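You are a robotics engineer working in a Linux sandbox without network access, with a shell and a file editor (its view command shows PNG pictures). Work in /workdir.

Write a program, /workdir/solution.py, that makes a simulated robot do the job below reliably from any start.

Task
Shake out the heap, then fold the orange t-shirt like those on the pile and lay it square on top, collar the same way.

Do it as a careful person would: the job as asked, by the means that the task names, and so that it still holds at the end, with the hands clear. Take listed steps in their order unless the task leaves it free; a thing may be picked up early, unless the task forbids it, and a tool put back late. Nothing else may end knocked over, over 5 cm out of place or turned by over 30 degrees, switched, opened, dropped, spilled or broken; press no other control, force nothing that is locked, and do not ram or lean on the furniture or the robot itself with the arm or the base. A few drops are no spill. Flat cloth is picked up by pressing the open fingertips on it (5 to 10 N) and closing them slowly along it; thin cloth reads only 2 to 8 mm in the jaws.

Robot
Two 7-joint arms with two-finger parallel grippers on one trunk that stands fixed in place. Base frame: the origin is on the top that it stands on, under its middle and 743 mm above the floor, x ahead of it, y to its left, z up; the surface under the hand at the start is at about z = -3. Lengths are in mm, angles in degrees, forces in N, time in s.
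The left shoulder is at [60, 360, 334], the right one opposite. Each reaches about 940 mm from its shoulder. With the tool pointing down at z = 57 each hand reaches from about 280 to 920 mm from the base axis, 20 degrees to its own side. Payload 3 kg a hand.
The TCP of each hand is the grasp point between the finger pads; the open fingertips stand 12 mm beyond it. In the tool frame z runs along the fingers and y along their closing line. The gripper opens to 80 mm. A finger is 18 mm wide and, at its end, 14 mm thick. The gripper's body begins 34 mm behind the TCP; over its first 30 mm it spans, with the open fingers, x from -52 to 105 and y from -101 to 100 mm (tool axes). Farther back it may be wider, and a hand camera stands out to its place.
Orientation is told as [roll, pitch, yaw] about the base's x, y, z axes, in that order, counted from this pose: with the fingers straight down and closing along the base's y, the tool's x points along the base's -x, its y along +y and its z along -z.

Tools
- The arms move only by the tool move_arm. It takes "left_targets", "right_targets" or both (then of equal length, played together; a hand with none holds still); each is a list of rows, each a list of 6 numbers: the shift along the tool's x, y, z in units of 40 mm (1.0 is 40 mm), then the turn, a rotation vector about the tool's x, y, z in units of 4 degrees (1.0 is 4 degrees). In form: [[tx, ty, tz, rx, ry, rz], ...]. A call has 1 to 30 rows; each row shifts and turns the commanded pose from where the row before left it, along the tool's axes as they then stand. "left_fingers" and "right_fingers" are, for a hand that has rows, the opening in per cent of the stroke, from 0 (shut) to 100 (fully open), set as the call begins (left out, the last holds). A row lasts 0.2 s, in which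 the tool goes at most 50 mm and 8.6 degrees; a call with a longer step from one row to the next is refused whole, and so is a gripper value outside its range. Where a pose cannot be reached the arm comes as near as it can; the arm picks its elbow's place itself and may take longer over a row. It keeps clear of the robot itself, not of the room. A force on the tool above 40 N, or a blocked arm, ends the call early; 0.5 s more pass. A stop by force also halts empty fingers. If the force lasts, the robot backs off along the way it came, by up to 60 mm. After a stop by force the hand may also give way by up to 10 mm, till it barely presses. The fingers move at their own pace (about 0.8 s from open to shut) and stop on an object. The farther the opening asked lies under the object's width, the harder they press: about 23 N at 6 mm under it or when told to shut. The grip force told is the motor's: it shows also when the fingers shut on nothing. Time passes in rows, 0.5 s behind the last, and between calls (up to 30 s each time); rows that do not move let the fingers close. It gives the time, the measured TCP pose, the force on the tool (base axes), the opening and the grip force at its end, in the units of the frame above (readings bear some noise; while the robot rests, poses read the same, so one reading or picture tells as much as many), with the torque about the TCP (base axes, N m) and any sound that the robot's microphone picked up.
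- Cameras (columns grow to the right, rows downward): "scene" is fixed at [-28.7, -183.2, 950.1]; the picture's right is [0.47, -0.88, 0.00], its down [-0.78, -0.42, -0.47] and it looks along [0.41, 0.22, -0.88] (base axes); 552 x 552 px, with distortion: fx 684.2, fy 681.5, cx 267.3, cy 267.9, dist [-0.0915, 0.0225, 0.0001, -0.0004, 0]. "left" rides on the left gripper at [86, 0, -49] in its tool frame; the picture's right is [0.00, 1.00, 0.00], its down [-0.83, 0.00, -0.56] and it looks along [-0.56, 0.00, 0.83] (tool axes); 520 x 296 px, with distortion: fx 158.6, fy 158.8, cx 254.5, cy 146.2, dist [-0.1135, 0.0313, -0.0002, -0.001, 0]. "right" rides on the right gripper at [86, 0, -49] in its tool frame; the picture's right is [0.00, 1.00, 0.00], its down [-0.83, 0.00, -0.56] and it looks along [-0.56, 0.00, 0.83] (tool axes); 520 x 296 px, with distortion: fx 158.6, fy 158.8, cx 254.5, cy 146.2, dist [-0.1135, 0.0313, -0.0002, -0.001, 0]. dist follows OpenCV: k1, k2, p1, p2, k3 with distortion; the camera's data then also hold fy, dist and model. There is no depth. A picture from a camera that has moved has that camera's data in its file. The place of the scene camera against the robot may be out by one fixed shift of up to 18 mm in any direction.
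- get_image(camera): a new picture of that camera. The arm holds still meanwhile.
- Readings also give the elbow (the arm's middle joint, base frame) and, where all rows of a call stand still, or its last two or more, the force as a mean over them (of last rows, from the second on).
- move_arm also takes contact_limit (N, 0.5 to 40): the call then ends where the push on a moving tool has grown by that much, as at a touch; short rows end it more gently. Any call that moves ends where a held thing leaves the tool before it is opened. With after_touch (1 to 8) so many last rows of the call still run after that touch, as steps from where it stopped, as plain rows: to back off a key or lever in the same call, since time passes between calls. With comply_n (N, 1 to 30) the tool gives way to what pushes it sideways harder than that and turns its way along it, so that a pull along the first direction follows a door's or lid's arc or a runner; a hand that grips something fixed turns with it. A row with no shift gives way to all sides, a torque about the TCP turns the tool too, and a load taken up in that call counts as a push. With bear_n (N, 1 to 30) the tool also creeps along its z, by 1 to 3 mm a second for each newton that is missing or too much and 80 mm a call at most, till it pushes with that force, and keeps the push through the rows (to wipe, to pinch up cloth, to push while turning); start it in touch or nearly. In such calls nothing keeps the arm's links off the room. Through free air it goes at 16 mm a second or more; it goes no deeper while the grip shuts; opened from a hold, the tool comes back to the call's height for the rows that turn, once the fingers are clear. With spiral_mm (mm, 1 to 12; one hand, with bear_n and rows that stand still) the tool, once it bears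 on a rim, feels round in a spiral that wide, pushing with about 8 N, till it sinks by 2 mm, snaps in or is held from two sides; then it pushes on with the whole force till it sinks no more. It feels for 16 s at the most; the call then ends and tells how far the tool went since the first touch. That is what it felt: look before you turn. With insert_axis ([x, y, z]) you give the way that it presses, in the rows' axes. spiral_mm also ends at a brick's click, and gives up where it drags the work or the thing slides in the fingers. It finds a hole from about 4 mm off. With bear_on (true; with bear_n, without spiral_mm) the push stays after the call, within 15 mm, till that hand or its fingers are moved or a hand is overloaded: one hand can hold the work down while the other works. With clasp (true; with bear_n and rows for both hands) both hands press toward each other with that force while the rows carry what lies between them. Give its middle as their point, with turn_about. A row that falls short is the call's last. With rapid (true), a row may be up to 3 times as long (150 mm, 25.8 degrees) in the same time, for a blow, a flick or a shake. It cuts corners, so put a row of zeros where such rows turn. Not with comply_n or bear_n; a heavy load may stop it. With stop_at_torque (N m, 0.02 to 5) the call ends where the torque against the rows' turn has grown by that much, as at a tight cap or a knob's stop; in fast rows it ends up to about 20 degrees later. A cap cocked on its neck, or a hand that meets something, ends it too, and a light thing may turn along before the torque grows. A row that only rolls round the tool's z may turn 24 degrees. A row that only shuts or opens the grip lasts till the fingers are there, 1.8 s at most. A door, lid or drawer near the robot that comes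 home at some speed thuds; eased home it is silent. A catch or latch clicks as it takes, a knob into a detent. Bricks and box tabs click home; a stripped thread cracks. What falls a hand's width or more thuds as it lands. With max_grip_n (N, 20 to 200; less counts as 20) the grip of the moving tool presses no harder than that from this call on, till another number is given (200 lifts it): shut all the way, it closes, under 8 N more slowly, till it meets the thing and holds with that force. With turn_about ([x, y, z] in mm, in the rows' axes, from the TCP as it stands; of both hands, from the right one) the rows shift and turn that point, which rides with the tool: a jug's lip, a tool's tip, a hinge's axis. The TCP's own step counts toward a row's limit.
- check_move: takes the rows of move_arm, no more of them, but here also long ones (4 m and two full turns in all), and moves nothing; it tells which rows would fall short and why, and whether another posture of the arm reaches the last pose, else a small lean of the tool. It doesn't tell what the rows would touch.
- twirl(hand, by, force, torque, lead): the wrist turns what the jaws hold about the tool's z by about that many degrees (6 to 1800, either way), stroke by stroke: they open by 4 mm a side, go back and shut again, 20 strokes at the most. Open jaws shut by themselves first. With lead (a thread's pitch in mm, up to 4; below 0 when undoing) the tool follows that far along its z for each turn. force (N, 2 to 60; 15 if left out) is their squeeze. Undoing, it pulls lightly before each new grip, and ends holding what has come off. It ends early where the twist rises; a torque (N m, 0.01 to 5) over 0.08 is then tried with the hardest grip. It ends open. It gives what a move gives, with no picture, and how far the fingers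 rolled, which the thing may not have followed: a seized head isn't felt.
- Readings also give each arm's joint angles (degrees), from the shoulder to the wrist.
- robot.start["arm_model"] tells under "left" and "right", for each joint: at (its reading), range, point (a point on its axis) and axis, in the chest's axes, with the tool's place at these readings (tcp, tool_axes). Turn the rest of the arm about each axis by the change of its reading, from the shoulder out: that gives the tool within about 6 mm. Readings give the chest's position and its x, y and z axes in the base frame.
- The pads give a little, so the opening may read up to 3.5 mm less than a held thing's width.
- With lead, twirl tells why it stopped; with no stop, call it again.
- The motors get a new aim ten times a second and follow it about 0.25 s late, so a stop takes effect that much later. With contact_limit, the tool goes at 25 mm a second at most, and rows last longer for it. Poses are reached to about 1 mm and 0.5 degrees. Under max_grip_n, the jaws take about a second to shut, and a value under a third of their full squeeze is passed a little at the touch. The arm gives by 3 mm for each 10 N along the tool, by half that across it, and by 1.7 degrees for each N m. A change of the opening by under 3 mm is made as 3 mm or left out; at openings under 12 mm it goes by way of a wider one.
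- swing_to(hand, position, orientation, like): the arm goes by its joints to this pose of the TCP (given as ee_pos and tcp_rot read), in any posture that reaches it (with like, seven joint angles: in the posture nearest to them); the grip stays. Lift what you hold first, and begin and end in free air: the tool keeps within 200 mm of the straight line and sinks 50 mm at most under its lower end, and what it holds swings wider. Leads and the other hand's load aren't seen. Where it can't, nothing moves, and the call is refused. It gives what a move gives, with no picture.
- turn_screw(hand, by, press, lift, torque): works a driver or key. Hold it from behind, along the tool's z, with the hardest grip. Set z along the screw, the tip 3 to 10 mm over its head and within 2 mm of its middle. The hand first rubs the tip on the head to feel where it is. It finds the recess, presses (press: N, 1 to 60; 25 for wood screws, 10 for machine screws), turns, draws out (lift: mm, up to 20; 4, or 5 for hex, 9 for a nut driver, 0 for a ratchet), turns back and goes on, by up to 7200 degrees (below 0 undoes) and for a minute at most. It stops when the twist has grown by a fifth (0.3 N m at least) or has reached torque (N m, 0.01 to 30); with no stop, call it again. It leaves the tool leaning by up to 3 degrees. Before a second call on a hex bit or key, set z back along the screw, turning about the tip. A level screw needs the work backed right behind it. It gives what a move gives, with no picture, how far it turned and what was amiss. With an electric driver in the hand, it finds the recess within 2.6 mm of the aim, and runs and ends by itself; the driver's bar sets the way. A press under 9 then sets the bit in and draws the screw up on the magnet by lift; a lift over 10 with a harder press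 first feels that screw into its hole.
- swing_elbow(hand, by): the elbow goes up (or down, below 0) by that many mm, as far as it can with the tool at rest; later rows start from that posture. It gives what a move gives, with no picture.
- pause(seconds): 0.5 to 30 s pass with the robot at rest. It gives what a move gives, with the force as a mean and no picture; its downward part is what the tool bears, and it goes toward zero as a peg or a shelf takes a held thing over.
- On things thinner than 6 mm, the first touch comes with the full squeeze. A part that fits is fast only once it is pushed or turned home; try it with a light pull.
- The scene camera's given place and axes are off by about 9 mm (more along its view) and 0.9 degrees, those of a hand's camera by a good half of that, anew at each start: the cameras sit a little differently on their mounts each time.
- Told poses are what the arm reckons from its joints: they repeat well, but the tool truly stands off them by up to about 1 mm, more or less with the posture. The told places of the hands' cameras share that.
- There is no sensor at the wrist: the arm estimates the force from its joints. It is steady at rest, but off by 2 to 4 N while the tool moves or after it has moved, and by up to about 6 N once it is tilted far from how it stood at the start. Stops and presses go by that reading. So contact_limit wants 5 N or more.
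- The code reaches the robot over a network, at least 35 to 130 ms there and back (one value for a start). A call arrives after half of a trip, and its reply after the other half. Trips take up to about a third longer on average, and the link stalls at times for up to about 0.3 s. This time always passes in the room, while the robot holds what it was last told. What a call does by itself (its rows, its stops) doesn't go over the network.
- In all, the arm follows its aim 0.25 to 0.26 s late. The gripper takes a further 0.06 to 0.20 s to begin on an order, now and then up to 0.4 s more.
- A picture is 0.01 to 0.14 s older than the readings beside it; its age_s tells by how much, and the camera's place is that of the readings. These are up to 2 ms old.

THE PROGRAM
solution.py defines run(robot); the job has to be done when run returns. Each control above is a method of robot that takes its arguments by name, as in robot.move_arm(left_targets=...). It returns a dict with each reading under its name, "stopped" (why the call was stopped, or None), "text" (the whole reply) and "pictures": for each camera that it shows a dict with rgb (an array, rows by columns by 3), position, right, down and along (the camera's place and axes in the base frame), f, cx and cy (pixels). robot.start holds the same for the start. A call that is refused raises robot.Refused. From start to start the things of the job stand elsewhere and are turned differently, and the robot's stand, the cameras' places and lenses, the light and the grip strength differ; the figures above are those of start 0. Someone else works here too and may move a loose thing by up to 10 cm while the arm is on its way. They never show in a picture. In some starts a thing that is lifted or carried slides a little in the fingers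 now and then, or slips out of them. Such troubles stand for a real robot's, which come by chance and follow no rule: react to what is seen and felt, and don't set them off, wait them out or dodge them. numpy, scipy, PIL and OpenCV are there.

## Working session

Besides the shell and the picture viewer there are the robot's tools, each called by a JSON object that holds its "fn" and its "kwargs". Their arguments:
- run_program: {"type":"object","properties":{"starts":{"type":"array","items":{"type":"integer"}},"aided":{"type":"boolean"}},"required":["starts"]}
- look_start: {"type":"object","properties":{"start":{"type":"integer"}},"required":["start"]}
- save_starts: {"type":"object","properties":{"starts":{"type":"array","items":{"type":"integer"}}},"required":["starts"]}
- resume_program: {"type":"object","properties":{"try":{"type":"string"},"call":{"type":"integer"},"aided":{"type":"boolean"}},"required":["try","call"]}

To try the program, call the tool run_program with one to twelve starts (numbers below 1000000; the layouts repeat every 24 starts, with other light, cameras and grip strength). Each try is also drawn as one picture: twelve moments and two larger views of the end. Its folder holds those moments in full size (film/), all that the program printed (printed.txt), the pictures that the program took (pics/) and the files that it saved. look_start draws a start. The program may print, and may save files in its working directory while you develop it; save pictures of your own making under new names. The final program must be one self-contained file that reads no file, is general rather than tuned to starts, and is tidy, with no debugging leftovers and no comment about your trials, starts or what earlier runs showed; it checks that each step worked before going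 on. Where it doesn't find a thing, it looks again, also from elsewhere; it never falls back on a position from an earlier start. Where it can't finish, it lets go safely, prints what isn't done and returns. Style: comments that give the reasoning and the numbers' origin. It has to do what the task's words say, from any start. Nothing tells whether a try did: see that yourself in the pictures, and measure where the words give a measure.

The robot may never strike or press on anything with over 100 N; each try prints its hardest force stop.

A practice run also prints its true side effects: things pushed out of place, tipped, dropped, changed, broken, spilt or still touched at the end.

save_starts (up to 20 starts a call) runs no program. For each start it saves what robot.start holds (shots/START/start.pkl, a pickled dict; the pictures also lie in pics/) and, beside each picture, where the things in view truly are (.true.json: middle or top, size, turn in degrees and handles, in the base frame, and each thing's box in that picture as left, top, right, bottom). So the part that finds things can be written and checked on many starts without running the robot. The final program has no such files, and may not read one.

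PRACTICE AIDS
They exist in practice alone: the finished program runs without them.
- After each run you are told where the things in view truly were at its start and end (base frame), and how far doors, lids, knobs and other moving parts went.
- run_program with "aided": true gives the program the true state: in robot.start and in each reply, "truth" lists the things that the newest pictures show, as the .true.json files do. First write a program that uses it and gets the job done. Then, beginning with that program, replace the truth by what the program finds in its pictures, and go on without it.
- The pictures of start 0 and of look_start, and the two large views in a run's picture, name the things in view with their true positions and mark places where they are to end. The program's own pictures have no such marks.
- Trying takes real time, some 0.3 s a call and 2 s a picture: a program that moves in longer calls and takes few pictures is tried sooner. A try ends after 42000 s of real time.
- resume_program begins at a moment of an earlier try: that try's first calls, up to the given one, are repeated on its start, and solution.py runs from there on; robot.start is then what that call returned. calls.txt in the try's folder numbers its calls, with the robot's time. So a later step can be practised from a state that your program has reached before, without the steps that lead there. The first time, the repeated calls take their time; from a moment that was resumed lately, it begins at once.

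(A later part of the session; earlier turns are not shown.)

```bash
cd /workdir && head -c 29000 src/50_job.py
```

```text
# ---------------------------------------------------------------- the job

SURVEY = ((430, 250, 450, 34), (350, 180, 450, 60), (540, 330, 400, 15))      # x, |y|, z, pitch
LEVEL = np.array([1, 1, 0, 0, 0, 0])          # keeps the level part of a change of pose
STRIP_PRESSES = ((390, 0), (70, 0))
TO_PACKET = (NECK[0] - 1.5 * PILE_SIZE[0], 0), 180        # from the strip's frame to the packet's
PILE_END = -116                   # where scans show the pile's folded edge
NEAT, SQUARE = 24, 17             # flaw allowed in an outline, and between the edges on the pile


class Job:
    def __init__(self, robot):
        self.robot, self.arms = robot, Arms(robot)
        self.table_z, self.touches = 0.0, []
        self.cameras = self.table = self.room = self.views = self.last_seen = None
        self.route = {}           # the ways from the last pinch on
        self.misses = 0           # pinches in a row that caught nothing
        self.allowance = 0        # grows with each fresh beginning, so that the job comes to an end

    # -------- looking

    def picture(self, hand):
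        return self.robot.get_image(camera=hand)["pictures"][hand]

    def view(self, goals):
        self.arms.travel(goals)
        self.arms.stay(goals, STROKE)
        return [View(self.picture(hand), self.cameras[hand]) for hand in goals]

    def survey(self):
        """Look all round for the table, the pile and the shirt; from elsewhere if one is missed."""
        for ahead, up in ((0, 0), (60, 90), (-50, -50)):
            pictures = {hand: [] for hand in HANDS}
            for x, y, z, pitch in SURVEY:
                self.arms.travel({hand: pose((x + ahead, y * SIDE[hand]), z + up, 0, pitch) for hand in HANDS})
                self.arms.stay(HANDS, STROKE)
                for hand in HANDS:
                    pictures[hand].append(self.picture(hand))
            self.cameras = {hand: HandCamera(pictures[hand]) for hand in HANDS}
            views = [View(picture, self.cameras[hand]) for hand in HANDS for picture in pictures[hand]]
            self.table = find_table(views)
            pile = find_pile(views, self.table, self.table_z)
            if pile := find_print(self.view_closely(pile.origin), self.table_z + PILE_HEIGHT, pile):
                self.room = Room(self.table, pile)
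                if cloth := find_cloth(views[::len(SURVEY)], self.table, self.table_z, pile):
                    self.last_seen = cloth.middle
                    return
        raise Trouble("the shirt or the pile can't be found")

    def view_widely(self, spot):
        """Views from both hands side by side, as nearly over a spot as they get."""
        for share in np.linspace(1, 0.1, 10):
            x, y = (400, 0) + share * (spot + (65, 0) - (400, 0))
            goals = {hand: pose((x, y + 140 * SIDE[hand]), 430, 0, 20)[None] for hand in HANDS}
            if x > 150 and least(clearances(goals)) > 20:
                with contextlib.suppress(Trouble):
                    return self.view(goals)
        raise Trouble("the hands can't get over the table")

    def view_closely(self, spot):
        """The view from one hand's camera straight over a spot, clear of the fingers."""
        options = [{hand: unwound(hand, pose(spot + 68 * heading(yaw), z, yaw, 17))}
                   for z in (280, 380) for yaw in range(0, 360, 30) for hand in HANDS
                   if spot[0] > 60 or SIDE[hand] * spot[1] >= 0]
        for goals in sorted(options, key=lambda goals: -min(least(clearances(goals)), 40))[:8]:
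            with contextlib.suppress(Trouble):
                return self.view(goals)
        raise Trouble("no hand can get over that spot")

    def scan(self, spot):
        """Views from one hand at up to nine places, over the middle and the edges of a packet."""
        ring = np.array([(0, 0), (1, 0), (1, 1), (0, 1), (-1, 1), (-1, 0), (-1, -1), (0, -1), (1, -1)]) * (85, 95)
        options = []
        for hand, yaw, z in itertools.product(HANDS, range(0, 360, 30), (200, 240)):
            if spot[0] > 60 or SIDE[hand] * spot[1] >= 0:
                way = unwound(hand, pose(Frame(spot, yaw).to_base(ring + (68, 0)), z, yaw, 17))
                room = least(clearances({hand: way[:, None]}))
                options.append((np.clip(room, -10, AMPLE).mean() - z / 15, hand, way[room > 10]))
        for _, hand, way in ranked([option for option in options if len(option[2]) > 3], -np.inf)[:6]:
            views = []
            with contextlib.suppress(Trouble):
                self.arms.travel({hand: way[0]})
                for at in way:
                    self.arms.follow({hand: [at, at]}, CALM, STROKE)
                    views.append(View(self.picture(hand), self.cameras[hand]))
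            if len(views) > 3:
                return views
        raise Trouble("no hand can get over that spot")

    def pile_in(self, views):
        return find_print(views, self.table_z + PILE_HEIGHT, self.room.pile)

    def moved_pile(self, views):
        """The pile's new frame, if the views show that someone has moved it."""
        if (pile := self.pile_in(views)) and norm(pile.origin - self.room.pile.origin) > 22:
            return pile

    def locate_pile(self):
        spot = self.room.pile.origin
        if not (pile := self.pile_in(self.view_closely(spot)) or self.pile_in(self.scan(spot))):
            raise Trouble("the pile's top can't be seen")
        log('pile', self.room.pile.offset_of(pile))
        self.room = Room(self.table, pile)

    def look(self, spot):
        """See the whole shirt, which should be about a spot."""
        self.views = []
        for _ in range(3):
            self.views += self.view_widely(spot)
            if self.moved_pile(self.views):
                self.locate_pile()
            cloth = find_cloth(self.views, self.table, self.table_z, self.room.pile)
            if not cloth:
                self.survey()
                spot, self.views = self.last_seen, []
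            elif len(unseen := cloth.cut_off()) > 3:
                spot = unseen.mean(0)
            else:
                break
        if not cloth:
            raise Trouble("the shirt can't be found")
        self.last_seen = cloth.middle
        return cloth

    def see(self, shape, guess):
        """Check that the shirt has a shape, and find its frame."""
        cloth = self.look(guess.to_base(shape.middle))
        frame = shape.fit(cloth, guess)
        log('SEE', guess.offset_of(frame), 'flaw', shape.flaw(cloth, frame))
        if shape is not FLAT and shape.flaw(cloth, frame) > NEAT + 15 + self.allowance:
            raise Trouble("a fold came out untidy")
        return cloth, frame

    def inspect(self, guess):
        """See the packet on the table or the pile; gives it, its frame and its faults."""
        spot = guess.origin
        for _ in range(3):
            self.views, pile = self.scan(spot), self.room.pile
            found = find_packet(self.views, self.table, self.table_z, pile, spot)
            dump(self)
            if found and norm(found[0].middle - spot) < 70:
                break
            spot = (found[0] if found else self.look(self.last_seen)).middle
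        else:
            raise Trouble("the folded shirt can't be found")
        cloth, with_pile = found
        top = self.table_z + np.median(cloth.height[cloth.mask])
        if not (front := find_print(self.views, top, Frame(cloth.middle, guess.angle), 40)):
            raise Trouble("the folded shirt doesn't show its front")
        packet = packet_frame(cloth, front.angle)
        # A pile that a drag has shoved shows beyond the packet's folded edge.
        if misplacement(packet, pile) < 70:
            whole, own = (np.mean([each.edge_from(pile, (0, y), (-1, 0))[0] for y in (-50, 0, 50)]) for each in (with_pile, cloth))
            log('FAR', whole, own)
            if whole < min(own, PILE_END) - 6:
                self.room = Room(self.table, pile.moved((whole - PILE_END, 0)))
        return cloth, packet, faults(cloth, packet, front, self.room.floor(cloth.edge).max())

    # -------- handling cloth

    def approach(self, plan):
        """Bring the hands over the start of a plan; gives its ways at the table's true height."""
        if least(clearances(plan)) < -25 or not all(map(self.room.keeps_off, plan.values())):
            raise Trouble("there is no room for the hands")
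        ways = {hand: raised(way, self.table_z) for hand, way in plan.items()}
        above = {hand: raised(way[:1], 110) for hand, way in ways.items()}
        # Hands that will be close swing in wider apart; one that goes under the other arm comes from the side.
        middle = np.mean(list(above.values()), axis=0)
        apart = {hand: at + 35 * unit((at - middle) * LEVEL) for hand, at in above.items()}
        close = clearances(above)[-1].min() < 70 and least(clearances(apart)) > min(least(clearances(above)), 5)
        for goals in (apart if close else above, {hand: swung_aside(hand, at[0]) for hand, at in above.items()}):
            with contextlib.suppress(Trouble):
                self.arms.travel(goals)
                if goals is not above:
                    self.arms.thread(above, 1, CALM)
                return ways
        raise Trouble("the hands can't get there")

    def get_ready(self, plans, least_score=-150):
        """Bring the hands over the start of the best plan that the arms can carry through."""
        for (score, plan), wanted in itertools.product(ranked(plans, least_score)[:10], (AMPLE / 2, 1.5 * AMPLE)):
            with contextlib.suppress(Trouble):
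                if self.arms.can_follow(ways := self.approach(eased(self.room, lambda _: (plan, []), wanted=wanted)[1])):
                    log('READY', round(score), list(ways), why(self.room, ways))
                    return ways

    def rehearse(self, plans):
        """Like get_ready, but the empty hands first try the high part of each way: no check foretells it all."""
        for score, plan in plans:
            with contextlib.suppress(Trouble):
                ways = self.approach(plan)
                if self.arms.can_follow(part(ways, slice(3))):
                    try:
                        self.arms.thread(part(ways, slice(2, None)), len(ways["left"]) - 4, CALM)
                        in_reach = self.arms.can_follow(part(ways, slice(-2, None)))
                    finally:
                        self.retrace(ways, 3, -3)
                    if in_reach:
                        log('READY', round(score), list(ways), why(self.room, ways))
                        return self.approach(plan)

    def retrace(self, ways, first, last):
        """Go back along the ways to a pose, from where the hands are but from none beyond last."""
        apart = sum(norm(way[:last + 1, :3] - self.arms.pose(hand)[:3]) for hand, way in ways.items())
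        poses = range(max(apart.argmin(), first), first - 1, -1)
        with contextlib.suppress(Trouble):
            self.arms.thread(part(ways, poses), len(poses), CALM)

    def press(self, ways, opening, thickness):
        """Lower the open fingertips at the ways' first poses till they press on the cloth."""
        self.arms.follow({hand: raised(way[0], thickness) for hand, way in ways.items()}, GENTLE, opening)
        self.arms.touch({hand: raised(way[0], self.table_z - 2 - way[0, 2]) for hand, way in ways.items()})
        self.touches += [self.arms.pose(hand)[2] for hand in ways]
        self.table_z = min(min(self.touches) - FINGERTIP - 1, 0)

    def pinch(self, ways, opening, thickness):
        """Close the pressing fingers, drawing a little toward the ways' second poses."""
        arms, self.route = self.arms, dict(ways)
        self.press(ways, opening, thickness)
        goals = {}
        for hand, way in ways.items():
            # After a miss, a hand that stands on a wad presses into it, by 10 N more at most.
            spare = arms.pose(hand)[2] - tip_depth(way[0], opening) - self.room.floor(way[0, :2]) - self.table_z - 1
            goals[hand] = raised(arms.pose(hand), -np.clip(spare, 0, min(2 * self.misses, 3))) + (way[1] - way[0]) * LEVEL / 2
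        try:
            arms.follow(goals, 30, 0, max_grip_n=20)
        except Trouble:       # a finger that chatters on bare wood stops the call, and the hand eases off
            arms.stay(ways, 0)
        before = np.inf
        while 3 < (width := max(map(arms.opening, ways))) < before - 1:       # the jaws may still be closing
            before = width
            arms.stay(ways)
        self.misses = 0 if min(map(arms.opening, ways)) > EMPTY_JAWS else self.misses + 1
        return not self.misses

    def bear(self, ways, speeds, **options):
        """Move with the cloth and check that it is still held."""
        self.arms.follow(ways, speeds, **options)
        if min(map(self.arms.opening, ways)) < EMPTY_JAWS:
            raise Trouble("the cloth slipped from a hand")

    def release(self, ways, opening):
        """Open the fingers on the step to the ways' last poses, and draw them out of the cloth."""
        ways = {hand: along_way(way[-2:], (0.25, 1, 1)) for hand, way in ways.items()}
        for way in ways.values():
            way[:, 2] += tip_depth(way, opening) - FINGERTIP
            way[-1, :3] -= 35 * tool_axes(way[-1])[:, 2]
        self.arms.follow(ways, (20, 60, CALM), opening)

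    def let_go(self):
        """Take whatever hangs from the hands back the way it came, open them and lift them clear."""
        arms, ways = self.arms, self.route
        if any(EMPTY_JAWS < arms.opening(hand) < 20 and arms.pose(hand)[2] > 130 for hand in ways):
            self.retrace(ways, 1, HANGING)
        with contextlib.suppress(Trouble):
            arms.stay(HANDS, STROKE / 2)
        arms.rise(HANDS, 180)

    @contextlib.contextmanager
    def attempt(self, step):
        """If a step goes wrong, let go; the next look shows what has come of it."""
        try:
            yield
        except Trouble as trouble:
            print(f"{step} went wrong: {trouble}")
            self.let_go()

    def stroke(self, ways, opening):
        """Press on the cloth and draw it along under the fingertips."""
        self.press(ways, opening, 26)
        self.arms.follow({hand: raised(way, self.arms.pose(hand)[2] - way[0, 2] - 0.7) for hand, way in ways.items()}, GENTLE)
        self.arms.rise(ways, 150)

    def slide(self, frame, shape, press, later, lead=None):
        """Slide the cloth to where there is room; gives its new frame."""
        ways = self.get_ready(slide_plans(self.room, frame, shape.outline, press, later, lead))
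        if not ways:
            return frame
        self.stroke(ways, STROKE)
        start, end = (Frame(at[:2], at[3]) for at in next(iter(ways.values()))[[0, -1]])
        log('SLID', frame.offset_of(end.moved(*start.offset_of(frame))))
        return end.moved(*start.offset_of(frame))

    def presses(self, cloth, frame, spots):
        return pinch_at(*(frame.to_local(self.room.grip(cloth, at, 56)) for at in frame.to_base(spots)))

    # -------- shaking out

    def stretch(self, ways):
        """Part the hands toward the ways' second poses till the cloth is taut; gives the ways so wide."""
        apart = {hand: unit((ways[hand] - ways[OTHER[hand]]) * LEVEL) for hand in HANDS}
        spare = (ways["left"][1] - ways["left"][0]) @ apart["left"][0]
        while spare > 2:
            spare -= min(spare, 8)
            self.bear({hand: ways[hand][1] - spare * apart[hand][1] for hand in HANDS}, BRISK)
            if -np.mean([self.arms.force(hand) @ apart[hand][1, :3] for hand in HANDS]) > 2.8:
                spare += 6
                break
        return {hand: ways[hand] - max(spare, 0) * apart[hand] for hand in HANDS}

    def shake_and_lay(self, ways, opening):
        if not self.pinch(ways, opening, 12):
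            raise Trouble("a pinch caught no cloth")
        self.bear(part(ways, slice(1, HANGING + 1)), (CALM, *[BRISK] * (HANGING - 1)))
        self.arms.raise_elbows(ways)
        ways = part(ways, slice(HANGING, None))
        ways = part(self.stretch(ways) if len(ways) == 2 else ways, slice(1, None))
        hanging, laid = np.mean([way[[0, -1], :2] for way in ways.values()], axis=0)
        flick = pose(50 * unit(laid - hanging), -30, 0)
        self.bear({hand: [way[0] + k * flick for k in (1, 0, 1, 0, 1, 0, 0, 0)] for hand, way in ways.items()},
                  2 * BRISK, rapid=True)
        self.bear(part(ways, slice(1, -1)), (CALM, BRISK, BRISK, CALM))
        self.release(ways, 22)
        self.arms.rise(ways, 150)
        self.last_seen = 0.45 * hanging + 0.55 * laid

    def choices(self, cloth, lie, held):
        """Lists of plans, each with the fingers' opening, the most promising first."""
        if lie and lie.misfit(cloth) < 22:
            yield plans_by_edge(self.room, cloth, lie, held), 40
        if len(held) == 1 and norm(np.subtract(*cloth.ends())) > 480:
            yield plans_by_ends(self.room, cloth), 50
        tips = sorted(cloth.tips(), key=lambda tip: any(norm(tip - point) < 150 for point in held))
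        for plans in plans_by_tip(self.room, cloth, [*tips, cloth.middle + 1]):
            yield plans, 60

    def smooth(self, cloth, frame):
        """Stroke pleats out, toward where the outline falls short, as long as that helps."""
        before = np.full(len(SPOTS), np.inf)
        for _ in range(7):
            lack = lack_at_spots(cloth, frame)
            need = (lack - SLIGHT_LACK) * (lack < np.minimum(GROSS_LACK, 0.8 * before))
            log('SMOOTH', lack, need.argmax() if need.max() > 0 else None)
            if need[spot := need.argmax()] <= 0:
                break
            before[spot] = lack[spot]
            if ways := self.get_ready(stroke_plans(self.room, cloth, frame, SPOTS[spot], lack[spot]), -30):
                with self.attempt("A stroke"):
                    self.stroke(ways, 24)
                cloth, frame = self.see(FLAT, frame)
        return cloth, frame

    def shake_out(self):
        """Hang, shake and lay the shirt till it lies flat on its front; gives its frame."""
        held, nearly_flat, failures = [], 0, 0
        for _ in range(ROUNDS):
            cloth = self.look(self.last_seen)
            lie = fit_lie(cloth) if cloth.area > 0.5 * FLAT.area else None
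            if cloth.area > NEARLY_FLAT:
                cloth, frame = self.smooth(cloth, FLAT.fit(cloth, lie.frame))
                log('FLAT', cloth.shows_print(), 'flaw', FLAT.flaw(cloth, frame), side_fold_merits(self.room, frame.place))
                if (FLAT.flaw(cloth, frame) < NEAT + 4 * nearly_flat and not cloth.shows_print()
                        and side_fold_merits(self.room, frame.place).max() > -20 - 8 * nearly_flat):
                    return frame
                lie, nearly_flat = fit_lie(cloth), nearly_flat + 1
            if lie: log('LIE', lie.numbers, lie.misfit(cloth), cloth.area, cloth.shows_print())
            for plans, opening in itertools.islice(self.choices(cloth, lie, held), failures // 2, None):
                log('PLANS', opening, np.sort([p[0] for p in plans])[::-1][:6])
                if ways := self.get_ready(plans):
                    break
            else:
                raise Trouble("the shirt lies out of reach")
            held, failures = [], failures + 1
            with self.attempt("A shake"):
                self.shake_and_lay(ways, opening)
                held, failures = [way[-1, :2] for way in ways.values()], 0
        raise Trouble("the shirt would not lie flat")

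    # -------- folding

    def fold(self, shape, frame, holds_for, bite, presses, lead=None):
        """Make one fold, first sliding the shirt if the arms lack room; gives its frame."""
        slides = misses = 0
        while slides + misses < 5:
            cloth, frame = self.see(shape, frame)
            holds = holds_for(cloth, frame, bite + 6 * misses)
            holds[0, :, 5] /= 1 + 2 * misses      # after a miss, the hand bites deeper and stands straighter
            plans = [(self.room.margin(ways), ways) for ways in self.room.manned(in_places(holds, frame.place))]
            log('FOLD', frame.place, self.room.holding(holds, frame.place), why(self.room, max(plans, key=lambda p: p[0])[1]))
            roomy = self.room.holding(holds[::2], frame.place) > -14 - 8 * slides and misses < 2 + slides
            if not (ways := roomy and self.get_ready(plans, -30 - 8 * slides)):
                frame = self.slide(frame, shape, self.presses(cloth, frame, presses),
                                   functools.partial(self.room.holding, holds[::2]), lead)
                slides += 1
            elif self.pinch(ways, bite + 6 * misses + BESIDE, 8):
                with self.attempt("A fold"):
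                    self.bear(part(ways, slice(1, -1)), CALM)
                    self.release(ways, 18)
                self.arms.rise(ways, 150)
                return frame
            else:
                self.let_go()
                misses += 1
        raise Trouble("a fold could not be made")

    def turn_like_pile(self, frame):
        """Turn the strip if the packet couldn't be carried as it would lie. It has room for both hands yet."""
        def later(places):
            askew = abs(wrap(places[:, 2] + 180 - self.room.pile.angle))
            return np.minimum(self.room.holding(end_fold(cloth, frame, END_BITE)[::2], places), 0) - askew / 2

        for _ in range(2):
            cloth, frame = self.see(STRIP, frame)
            packet = frame.moved(*TO_PACKET)
            if abs(wrap(packet.angle - self.room.pile.angle)) < 30 or carry_plans(self.room, packet, AMPLE / 2, -20):
                break
            frame = self.slide(frame, STRIP, self.presses(cloth, frame, STRIP_PRESSES), later)
        return frame

    def fold_up(self, frame):
        """Fold both sides in and the collar's half over them; gives the packet's frame."""
        first = (1, -1)[side_fold_merits(self.room, frame.place).argmax()]
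        for shape, side, far_edge in ((FLAT, first, HEM[1]), (ONE_SIDE_IN[first], -first, CREASE)):
            y = side * (57 - far_edge)
            frame = self.fold(shape, frame, functools.partial(side_fold, side), SIDE_BITE,
                              ((380, y), (60, y)), np.array([0, -side]))
        return self.fold(STRIP, self.turn_like_pile(frame), end_fold, END_BITE, STRIP_PRESSES).moved(*TO_PACKET)

    # -------- stacking

    def carry(self, packet, least_score):
        """Carry the packet to the pile with both hands; gives its new frame, or None if they can't."""
        for more_room in (0, 20, 40):
            plans = carry_plans(self.room, packet, AMPLE / 2 + more_room, least_score - 3 * more_room)
            if (ways := self.rehearse(plans)) or not plans:
                break
        if not ways:
            return None
        if not self.pinch(ways, END_BITE + BESIDE, 20):
            raise Trouble("a pinch caught no cloth")
        self.bear(part(ways, slice(1, 4)), CALM)
        self.arms.thread(part(ways, slice(4, None)), OVER_PILE - 3, CALM)
        if pile := self.moved_pile([View(self.picture(hand), self.cameras[hand]) for hand in HANDS]):
            moved, self.room = pile.moved(*self.room.pile.offset_of(Frame((0, 0), 0))), Room(self.table, pile)
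            ways = {hand: in_places(way, np.append(moved.origin, wrap(moved.angle))) for hand, way in ways.items()}
        self.arms.thread(part(ways, slice(OVER_PILE + 1, None)), 2, GENTLE)
        self.route = {}           # most of the packet lies by now; if a hand falls short, the rest is dropped
        with self.attempt("Laying the folded shirt"):
            self.arms.thread(part(ways, slice(-3, None)), 2, GENTLE)
            self.release(ways, 32)
        self.retrace(ways, 4, -4)       # the arms may be wound round the mast
        touching, halfway = np.mean([way[-5:-3, :2] for way in ways.values()], axis=0)
        return Frame(halfway, angle_of(touching - halfway)).moved((PILE_SIZE[0] / 2 - LAYING[1, 0], 0))

    def pull(self, plans):
        """Pull at the packet with one hand; gives where it should then be, or None if no plan can be done."""
        if not (ways := self.get_ready(plans)):
            return None
        if not self.pinch(ways, END_BITE + BESIDE, 20):
            raise Trouble("a pinch caught no cloth")
        self.arms.follow(part(ways, slice(1, -1)), GENTLE)
        self.release(ways, 32)
        self.arms.rise(ways, 150)
        return self.room.pile

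    def drag(self, packet):
        return self.pull(drag_plans(self.room, packet))

    def line_up(self, packet, to_drag, wanted):
        """Slide the packet before the pile's collar, or else turn it like the pile where both hands reach."""
        before = self.room.before_pile

        def later(places):
            if to_drag:
                return AMPLE - norm(before.to_local(in_places(PACKET.outline, places)) - PACKET.outline).mean(-1) / 2
            reach = np.minimum(self.room.holding(pinch_at(*folded_edge((85, -85), 10)), places), wanted)
            return reach - wanted - 20 - abs(wrap(places[:, 2] - before.angle)) / 3

        return self.slide(packet, PACKET, pinch_at((-10, 0), (-10, 0)), later)

    def bring_nearer(self, packet, tries):
        """Take the packet a step toward its place; gives its new frame, or None if nothing helps."""
        if self.room.floor(packet.to_base(0.7 * PACKET.edge)).any():
            return self.drag(packet) or self.carry(packet, -15)
        self.locate_pile()
        room = self.room
        to_drag = (tries < 3 and room.lying(PACKET.outline, room.before_pile.place) > 0
                   and ranked(drag_plans(room, room.before_pile), -3))
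        return (self.carry(packet, -22 if to_drag else -40 - 10 * tries) or self.drag(packet)
                or self.line_up(packet, to_drag, tries * AMPLE))

    def insist_on(self, excess, slack=0):
        """Check the measures of a neat shirt; gives a fault that is within the allowance, if there is one."""
        log('FAULTS', {k[-12:]: round(v) for k, v in excess.items()})
        worst = max(excess, key=excess.get)
        if excess[worst] > self.allowance + slack:
            raise Trouble(f"the folded shirt {worst}")
        return worst if excess[worst] > 0 else None

    def off_square(self, cloth, packet):
        """How far the packet's worst edge or corner lies from the pile's."""
        outline = self.room.pile.to_local(cloth.edge)
        extents = np.array([outline.max(0), -outline.min(0)])
        return max(abs(extents - np.divide(PILE_SIZE, 2)).max(), misplacement(packet, self.room.pile))

    def stack(self, guess):
        """Bring the packet onto the pile and draw it square; gives any slight fault that is left."""
        cloth, packet, excess = self.inspect(guess)
        self.insist_on(excess, 4)         # it settles as it is carried
        tugs = 0
        for tries in range(1, 9):
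            guess = packet
            with self.attempt("Stacking"):
                if misplacement(packet, self.room.pile) > 45:
                    guess = self.bring_nearer(packet, tries)
                elif self.off_square(cloth, packet) > SQUARE + 2 * tugs and tugs < 3:     # each tug loosens the folds
                    guess, tugs = self.pull(tug_plans(self.room, cloth, packet)) or self.drag(packet), tugs + 1
                else:
                    guess = None
            if not guess:
                break
            cloth, packet, excess = self.inspect(guess)
            log('STACK', guess.offset_of(packet), self.room.pile.offset_of(packet), misplacement(packet, self.room.pile), [round(v) for v in excess.values()])
        self.result = cloth, packet
        return self.insist_on({**excess, "is not square on the pile": self.off_square(cloth, packet) - LEEWAY})

    def take_off(self, spot):
        """If any of the shirt lies on the pile, put the shirt down at a spot."""
        for _ in range(3):
            pile = self.room.pile
            found = find_packet(self.scan(pile.origin), self.table, self.table_z, pile, pile.origin)
            if not found or depth_in_box(pile.to_local(found[0].edge), PILE_SIZE).max() < 15:
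                return
            plans = [(self.room.margin(ways), ways) for angle in range(0, 180, 30) for ways in self.room.manned(hold(
                abreast(np.array([found[0].middle] * 2), 0, 0), (PILE_HEIGHT + ON_TABLE + 6, IN_GAP["left"][2]), [angle] * 2))]
            with self.attempt("Taking the shirt off the pile"):
                if (ways := self.get_ready(plans)) and self.pinch(ways, 70, 30):
                    self.bear(part(ways, 1), CALM)
                    self.route, self.last_seen = {}, spot
                    self.arms.travel({hand: pose(spot, way[1, 2], 0) for hand, way in ways.items()})
                    self.arms.follow({hand: pose(spot, 110, 0) for hand in ways}, CALM)
 
```

```bash
cd /workdir && tail -c +29001 src/50_job.py
```

```text
               self.let_go()

    def work(self):
        self.survey()
        heap = self.last_seen
        for self.allowance in ALLOWANCES:
            try:
                return self.stack(self.fold_up(self.shake_out()))
            except Trouble as trouble:
                if self.allowance == ALLOWANCES[-1]:
                    raise
                print(f"Beginning anew: {trouble}")
            self.let_go()
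            self.take_off(heap)


ROUNDS, ALLOWANCES = 14, (0, 0, 2, 6, 25)


def run(robot):
    job = Job(robot)
    try:
        fault = job.work()
        print(f"Not quite done: the folded shirt {fault}" if fault else "The shirt is folded and lies on the pile.")
    except Trouble as trouble:
        job.let_go()
        print(f"Not done: {trouble}")
```

```bash
cd /workdir && sed -n 278,340p src/40_plan.py; cat src/10_base.py
```

```text
def plans_by_ends(room, cloth):
    """Drawn taut between two corners, the shirt hangs flat but for one fold."""
    points = np.array([room.grip(cloth, end, 14) for end in cloth.ends()])
    # The other corners then lie about 330 behind the hands and 120 to 160 from the middle.
    half = np.array([[10, 290], [-150, 270], [-340, 165]])
    next_grips = [((0, 260), (-315, 120)), ((0, -260), (-315, -120)), ((-325, 160), (-325, -160))]
    places = room.places(np.vstack([half, half[::-1] * MIRROR]), lambda places: np.min(
        [room.holding(pinch_at(*pair), places) for pair in next_grips] + [3 * room.laying(320, DIAGONAL, places)], axis=0))
    return [plan for pair in (points, points[::-1]) for plan in
            lay_plans(room, pair, angle_of(pair[0] - pair[1]) - 90, cloth.middle, 320, DIAGONAL, *places)]


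# Corners with the direction in which they jut out, and pairs of them that the whole shirt can
# hang from, with the heading on which it is then laid and a cost: from the shoulders, the sleeves
# flop over. From a cuff it hangs with the hem nearly plumb, or the hem would fall into a pleat.
CORNERS = {"hem": (HEM, heading(140)), "cuff": (CUFF, heading(80)), "shoulder": (SHOULDER_SEAM - (-4, 14), heading(20))}
EDGES = ((("hem", -1), ("hem", 1), 180, 20), (("shoulder", 1), ("shoulder", -1), 0, 45),
         (("hem", 1), ("cuff", 1), 95, 0), (("cuff", -1), ("hem", -1), -95, 0))


def plans_by_edge(room, cloth, lie, held):
    """Hung from both ends of an edge, the shirt comes to lie flat; it is to lie on its front."""
    def later(places):
        sides = np.minimum(side_fold_merits(room, places), AMPLE)
        again = room.holding(pinch_at(HEM - (-18, 18), (HEM - (-18, 18)) * MIRROR), places)
        return np.maximum(sides.max(0) + np.clip(sides.min(0), -80, 0) / 8, np.minimum(again, 0) - 30)

    frames, merits = room.places(FLAT.outline, later)
    front_up = cloth.shows_print() == (lie.past_fold(PRINT) < 0)
    plans = []
    for *ends, toward, cost in EDGES:
        corners, outward = np.stack([np.array(CORNERS[name]) * (1, side) for name, side in ends], 1)
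        grips = corners - 24 * outward
        # Where the cloth lies doubled, a pinch catches both parts. A small flap is taken at its crease.
        doubled = (lie.overlap(grips) > -15) & (abs(lie.past_fold(grips)) > 25)
        if doubled.any() and cloth.area < NEARLY_FLAT:
            continue
        tips, aims = (np.where(doubled[:, None], lie.frame.to_base(local), lie.place(local)) for local in (corners, grips))
        points = np.array([room.grip(cloth, cloth.corner(tip, unit(tip - aim)) + aim - tip, 14) for tip, aim in zip(tips, aims)])
        cost += np.maximum(norm(points - aims) - 15, 0).sum() / 3 + 45 * doubled.any()
        # The grip that left the shirt like this would do so again.
        cost += 40 * all(any(norm(point - before) < 90 for before in held) for point in points)
        for flips in (False, True):
            pair, lying, turn = (points[::-1], grips[::-1] * MIRROR, -toward) if flips else (points, grips, toward)
            hands = Frame(lying.mean(0), turn)
            lead, half = hands.to_local(lying[0])
            places = np.column_stack([in_places(hands.origin, frames), frames[:, 2] + turn])
            plans += [(score - cost - 50 * (flips != front_up), ways) for score, ways in
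                      lay_plans(room, pair, angle_of(pair[0] - pair[1]) - 90, cloth.middle,
                                -hands.to_local(FLAT.outline)[:, 0].min(), 2 * half + 20, places, merits, lead)]
    return plans


SPOTS = np.array([spot * (1, side) for spot in (HEM, (CUFF + CUFF_LOW) / 2, NECK + (10, 0)) for side in (1, -1)])
SLIGHT_LACK = np.repeat([18, 22, 11], 2)      # at these spots; a pleat below the neck would end up on top
GROSS_LACK = np.repeat([140, 55, 80], 2)      # more than this is a fold, which no stroke draws out


def lack_at_spots(cloth, frame):
    """How far the flat shirt falls short at the hem's corners, the cuffs and, counted from the hem, the neck."""
    spots = SPOTS.copy()
    for neck in spots[-2:]:
"""Shake out a crumpled t-shirt, fold it like those on the pile and lay it on top.

Lengths are in mm, angles in degrees, forces in N; places are in the base frame.
"""
import contextlib
import functools
import itertools

import cv2
import numpy as np
from scipy import ndimage, optimize
from scipy.sparse import csgraph
from scipy.spatial.transform import Rotation

HANDS = ("left", "right")
SIDE = {"left": 1, "right": -1}
OTHER = {"left": "right", "right": "left"}


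class Trouble(Exception):
    """A step did not work; the job looks at the shirt again and goes on from there."""


# ---------------------------------------------------------------- plane geometry

def norm(v):
    return np.linalg.norm(v, axis=-1)


def unit(v):
    v = np.asarray(v, float)
    return v / np.maximum(norm(v), 1e-9)[..., None]


def heading(angle):
    return np.stack([np.cos(np.radians(angle)), np.sin(np.radians(angle))], -1)


def angle_of(v):
    return np.degrees(np.arctan2(v[..., 1], v[..., 0]))


def wrap(angle):
    return (angle + 180) % 360 - 180


def left_of(v):
    return np.stack([-v[..., 1], v[..., 0]], -1)


def box(x0, x1, y0, y1):
    return np.array([[x0, y0], [x1, y0], [x1, y1], [x0, y1]], float)


def outline_points(polygon, spacing):
    """Points at even spacing round a closed polygon."""
    ring = np.vstack([polygon, polygon[:1]])
    run = np.concatenate([[0], np.cumsum(norm(np.diff(ring, axis=0)))])
    marks = np.arange(0, run[-1], spacing)
    return np.stack([np.interp(marks, run, ring[:, k]) for k in (0, 1)], -1)


class Frame:
    """A place and heading on the table. For a shirt, x runs from hem to collar."""

    def __init__(self, origin, angle):
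        self.origin, self.angle = np.array(origin, float), float(angle)
        self.x = heading(angle)
        self.y = left_of(self.x)

    def to_base(self, local):
        return self.origin + np.asarray(local, float) @ np.array([self.x, self.y])

    def to_local(self, xy):
        return (np.asarray(xy, float) - self.origin) @ np.array([self.x, self.y]).T

    def moved(self, local, turn=0):
        return Frame(self.to_base(local), self.angle + turn)

    def offset_of(self, other):
        """The move that takes this frame to another."""
        return self.to_local(other.origin), wrap(other.angle - self.angle)

    @property
    def place(self):
        return np.append(self.origin, self.angle)

    @classmethod
    def at(cls, place):
        return cls(place[:2], place[2])


class Grid:
    """A square top-down map; rows run along the base's x, columns along its y."""

    def __init__(self, centre, reach, cell):
        self.cell = cell
        self.corner = np.asarray(centre, float) - reach
        self.shape = (int(2 * reach / cell) + 1,) * 2
        self.xy = self.corner + cell * np.moveaxis(np.indices(self.shape), 0, -1)

    def index(self, xy):
        return (np.asarray(xy, float) - self.corner) / self.cell

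    def sample(self, values, xy):
        where = np.moveaxis(self.index(np.atleast_2d(xy)), -1, 0)
        return ndimage.map_coordinates(values, where, order=1, mode="nearest", output=float)

    def fill(self, *polygons):
        mask = np.zeros(self.shape, np.uint8)
        for polygon in polygons:
            cv2.fillPoly(mask, [np.int32(self.index(polygon)[:, ::-1] * 16)], 1, shift=4)
        return mask > 0

    def depth_in(self, mask):
        """Distance to the mask's edge: positive inside it, negative outside."""
        inside, outside = (cv2.distanceTransform(np.uint8(m), cv2.DIST_L2, 5).clip(0, 9999) for m in (mask, ~mask))
        return np.where(mask, inside - 0.5, 0.5 - outside) * self.cell

    def outline(self, mask):
        rings = cv2.findContours(np.uint8(mask), cv2.RETR_EXTERNAL, cv2.CHAIN_APPROX_NONE)[0]
        return self.corner + self.cell * max(rings, key=cv2.contourArea)[:, 0, ::-1]


def largest_part(mask):
    labels, count = ndimage.label(mask)
    return labels == 1 + np.bincount(labels.ravel())[1:].argmax() if count else mask


def opened(mask, size):
    """The mask without what is thinner than size cells."""
    disc = cv2.getStructuringElement(cv2.MORPH_ELLIPSE, (size, size))
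    return cv2.morphologyEx(np.uint8(mask), cv2.MORPH_OPEN, disc) > 0
```

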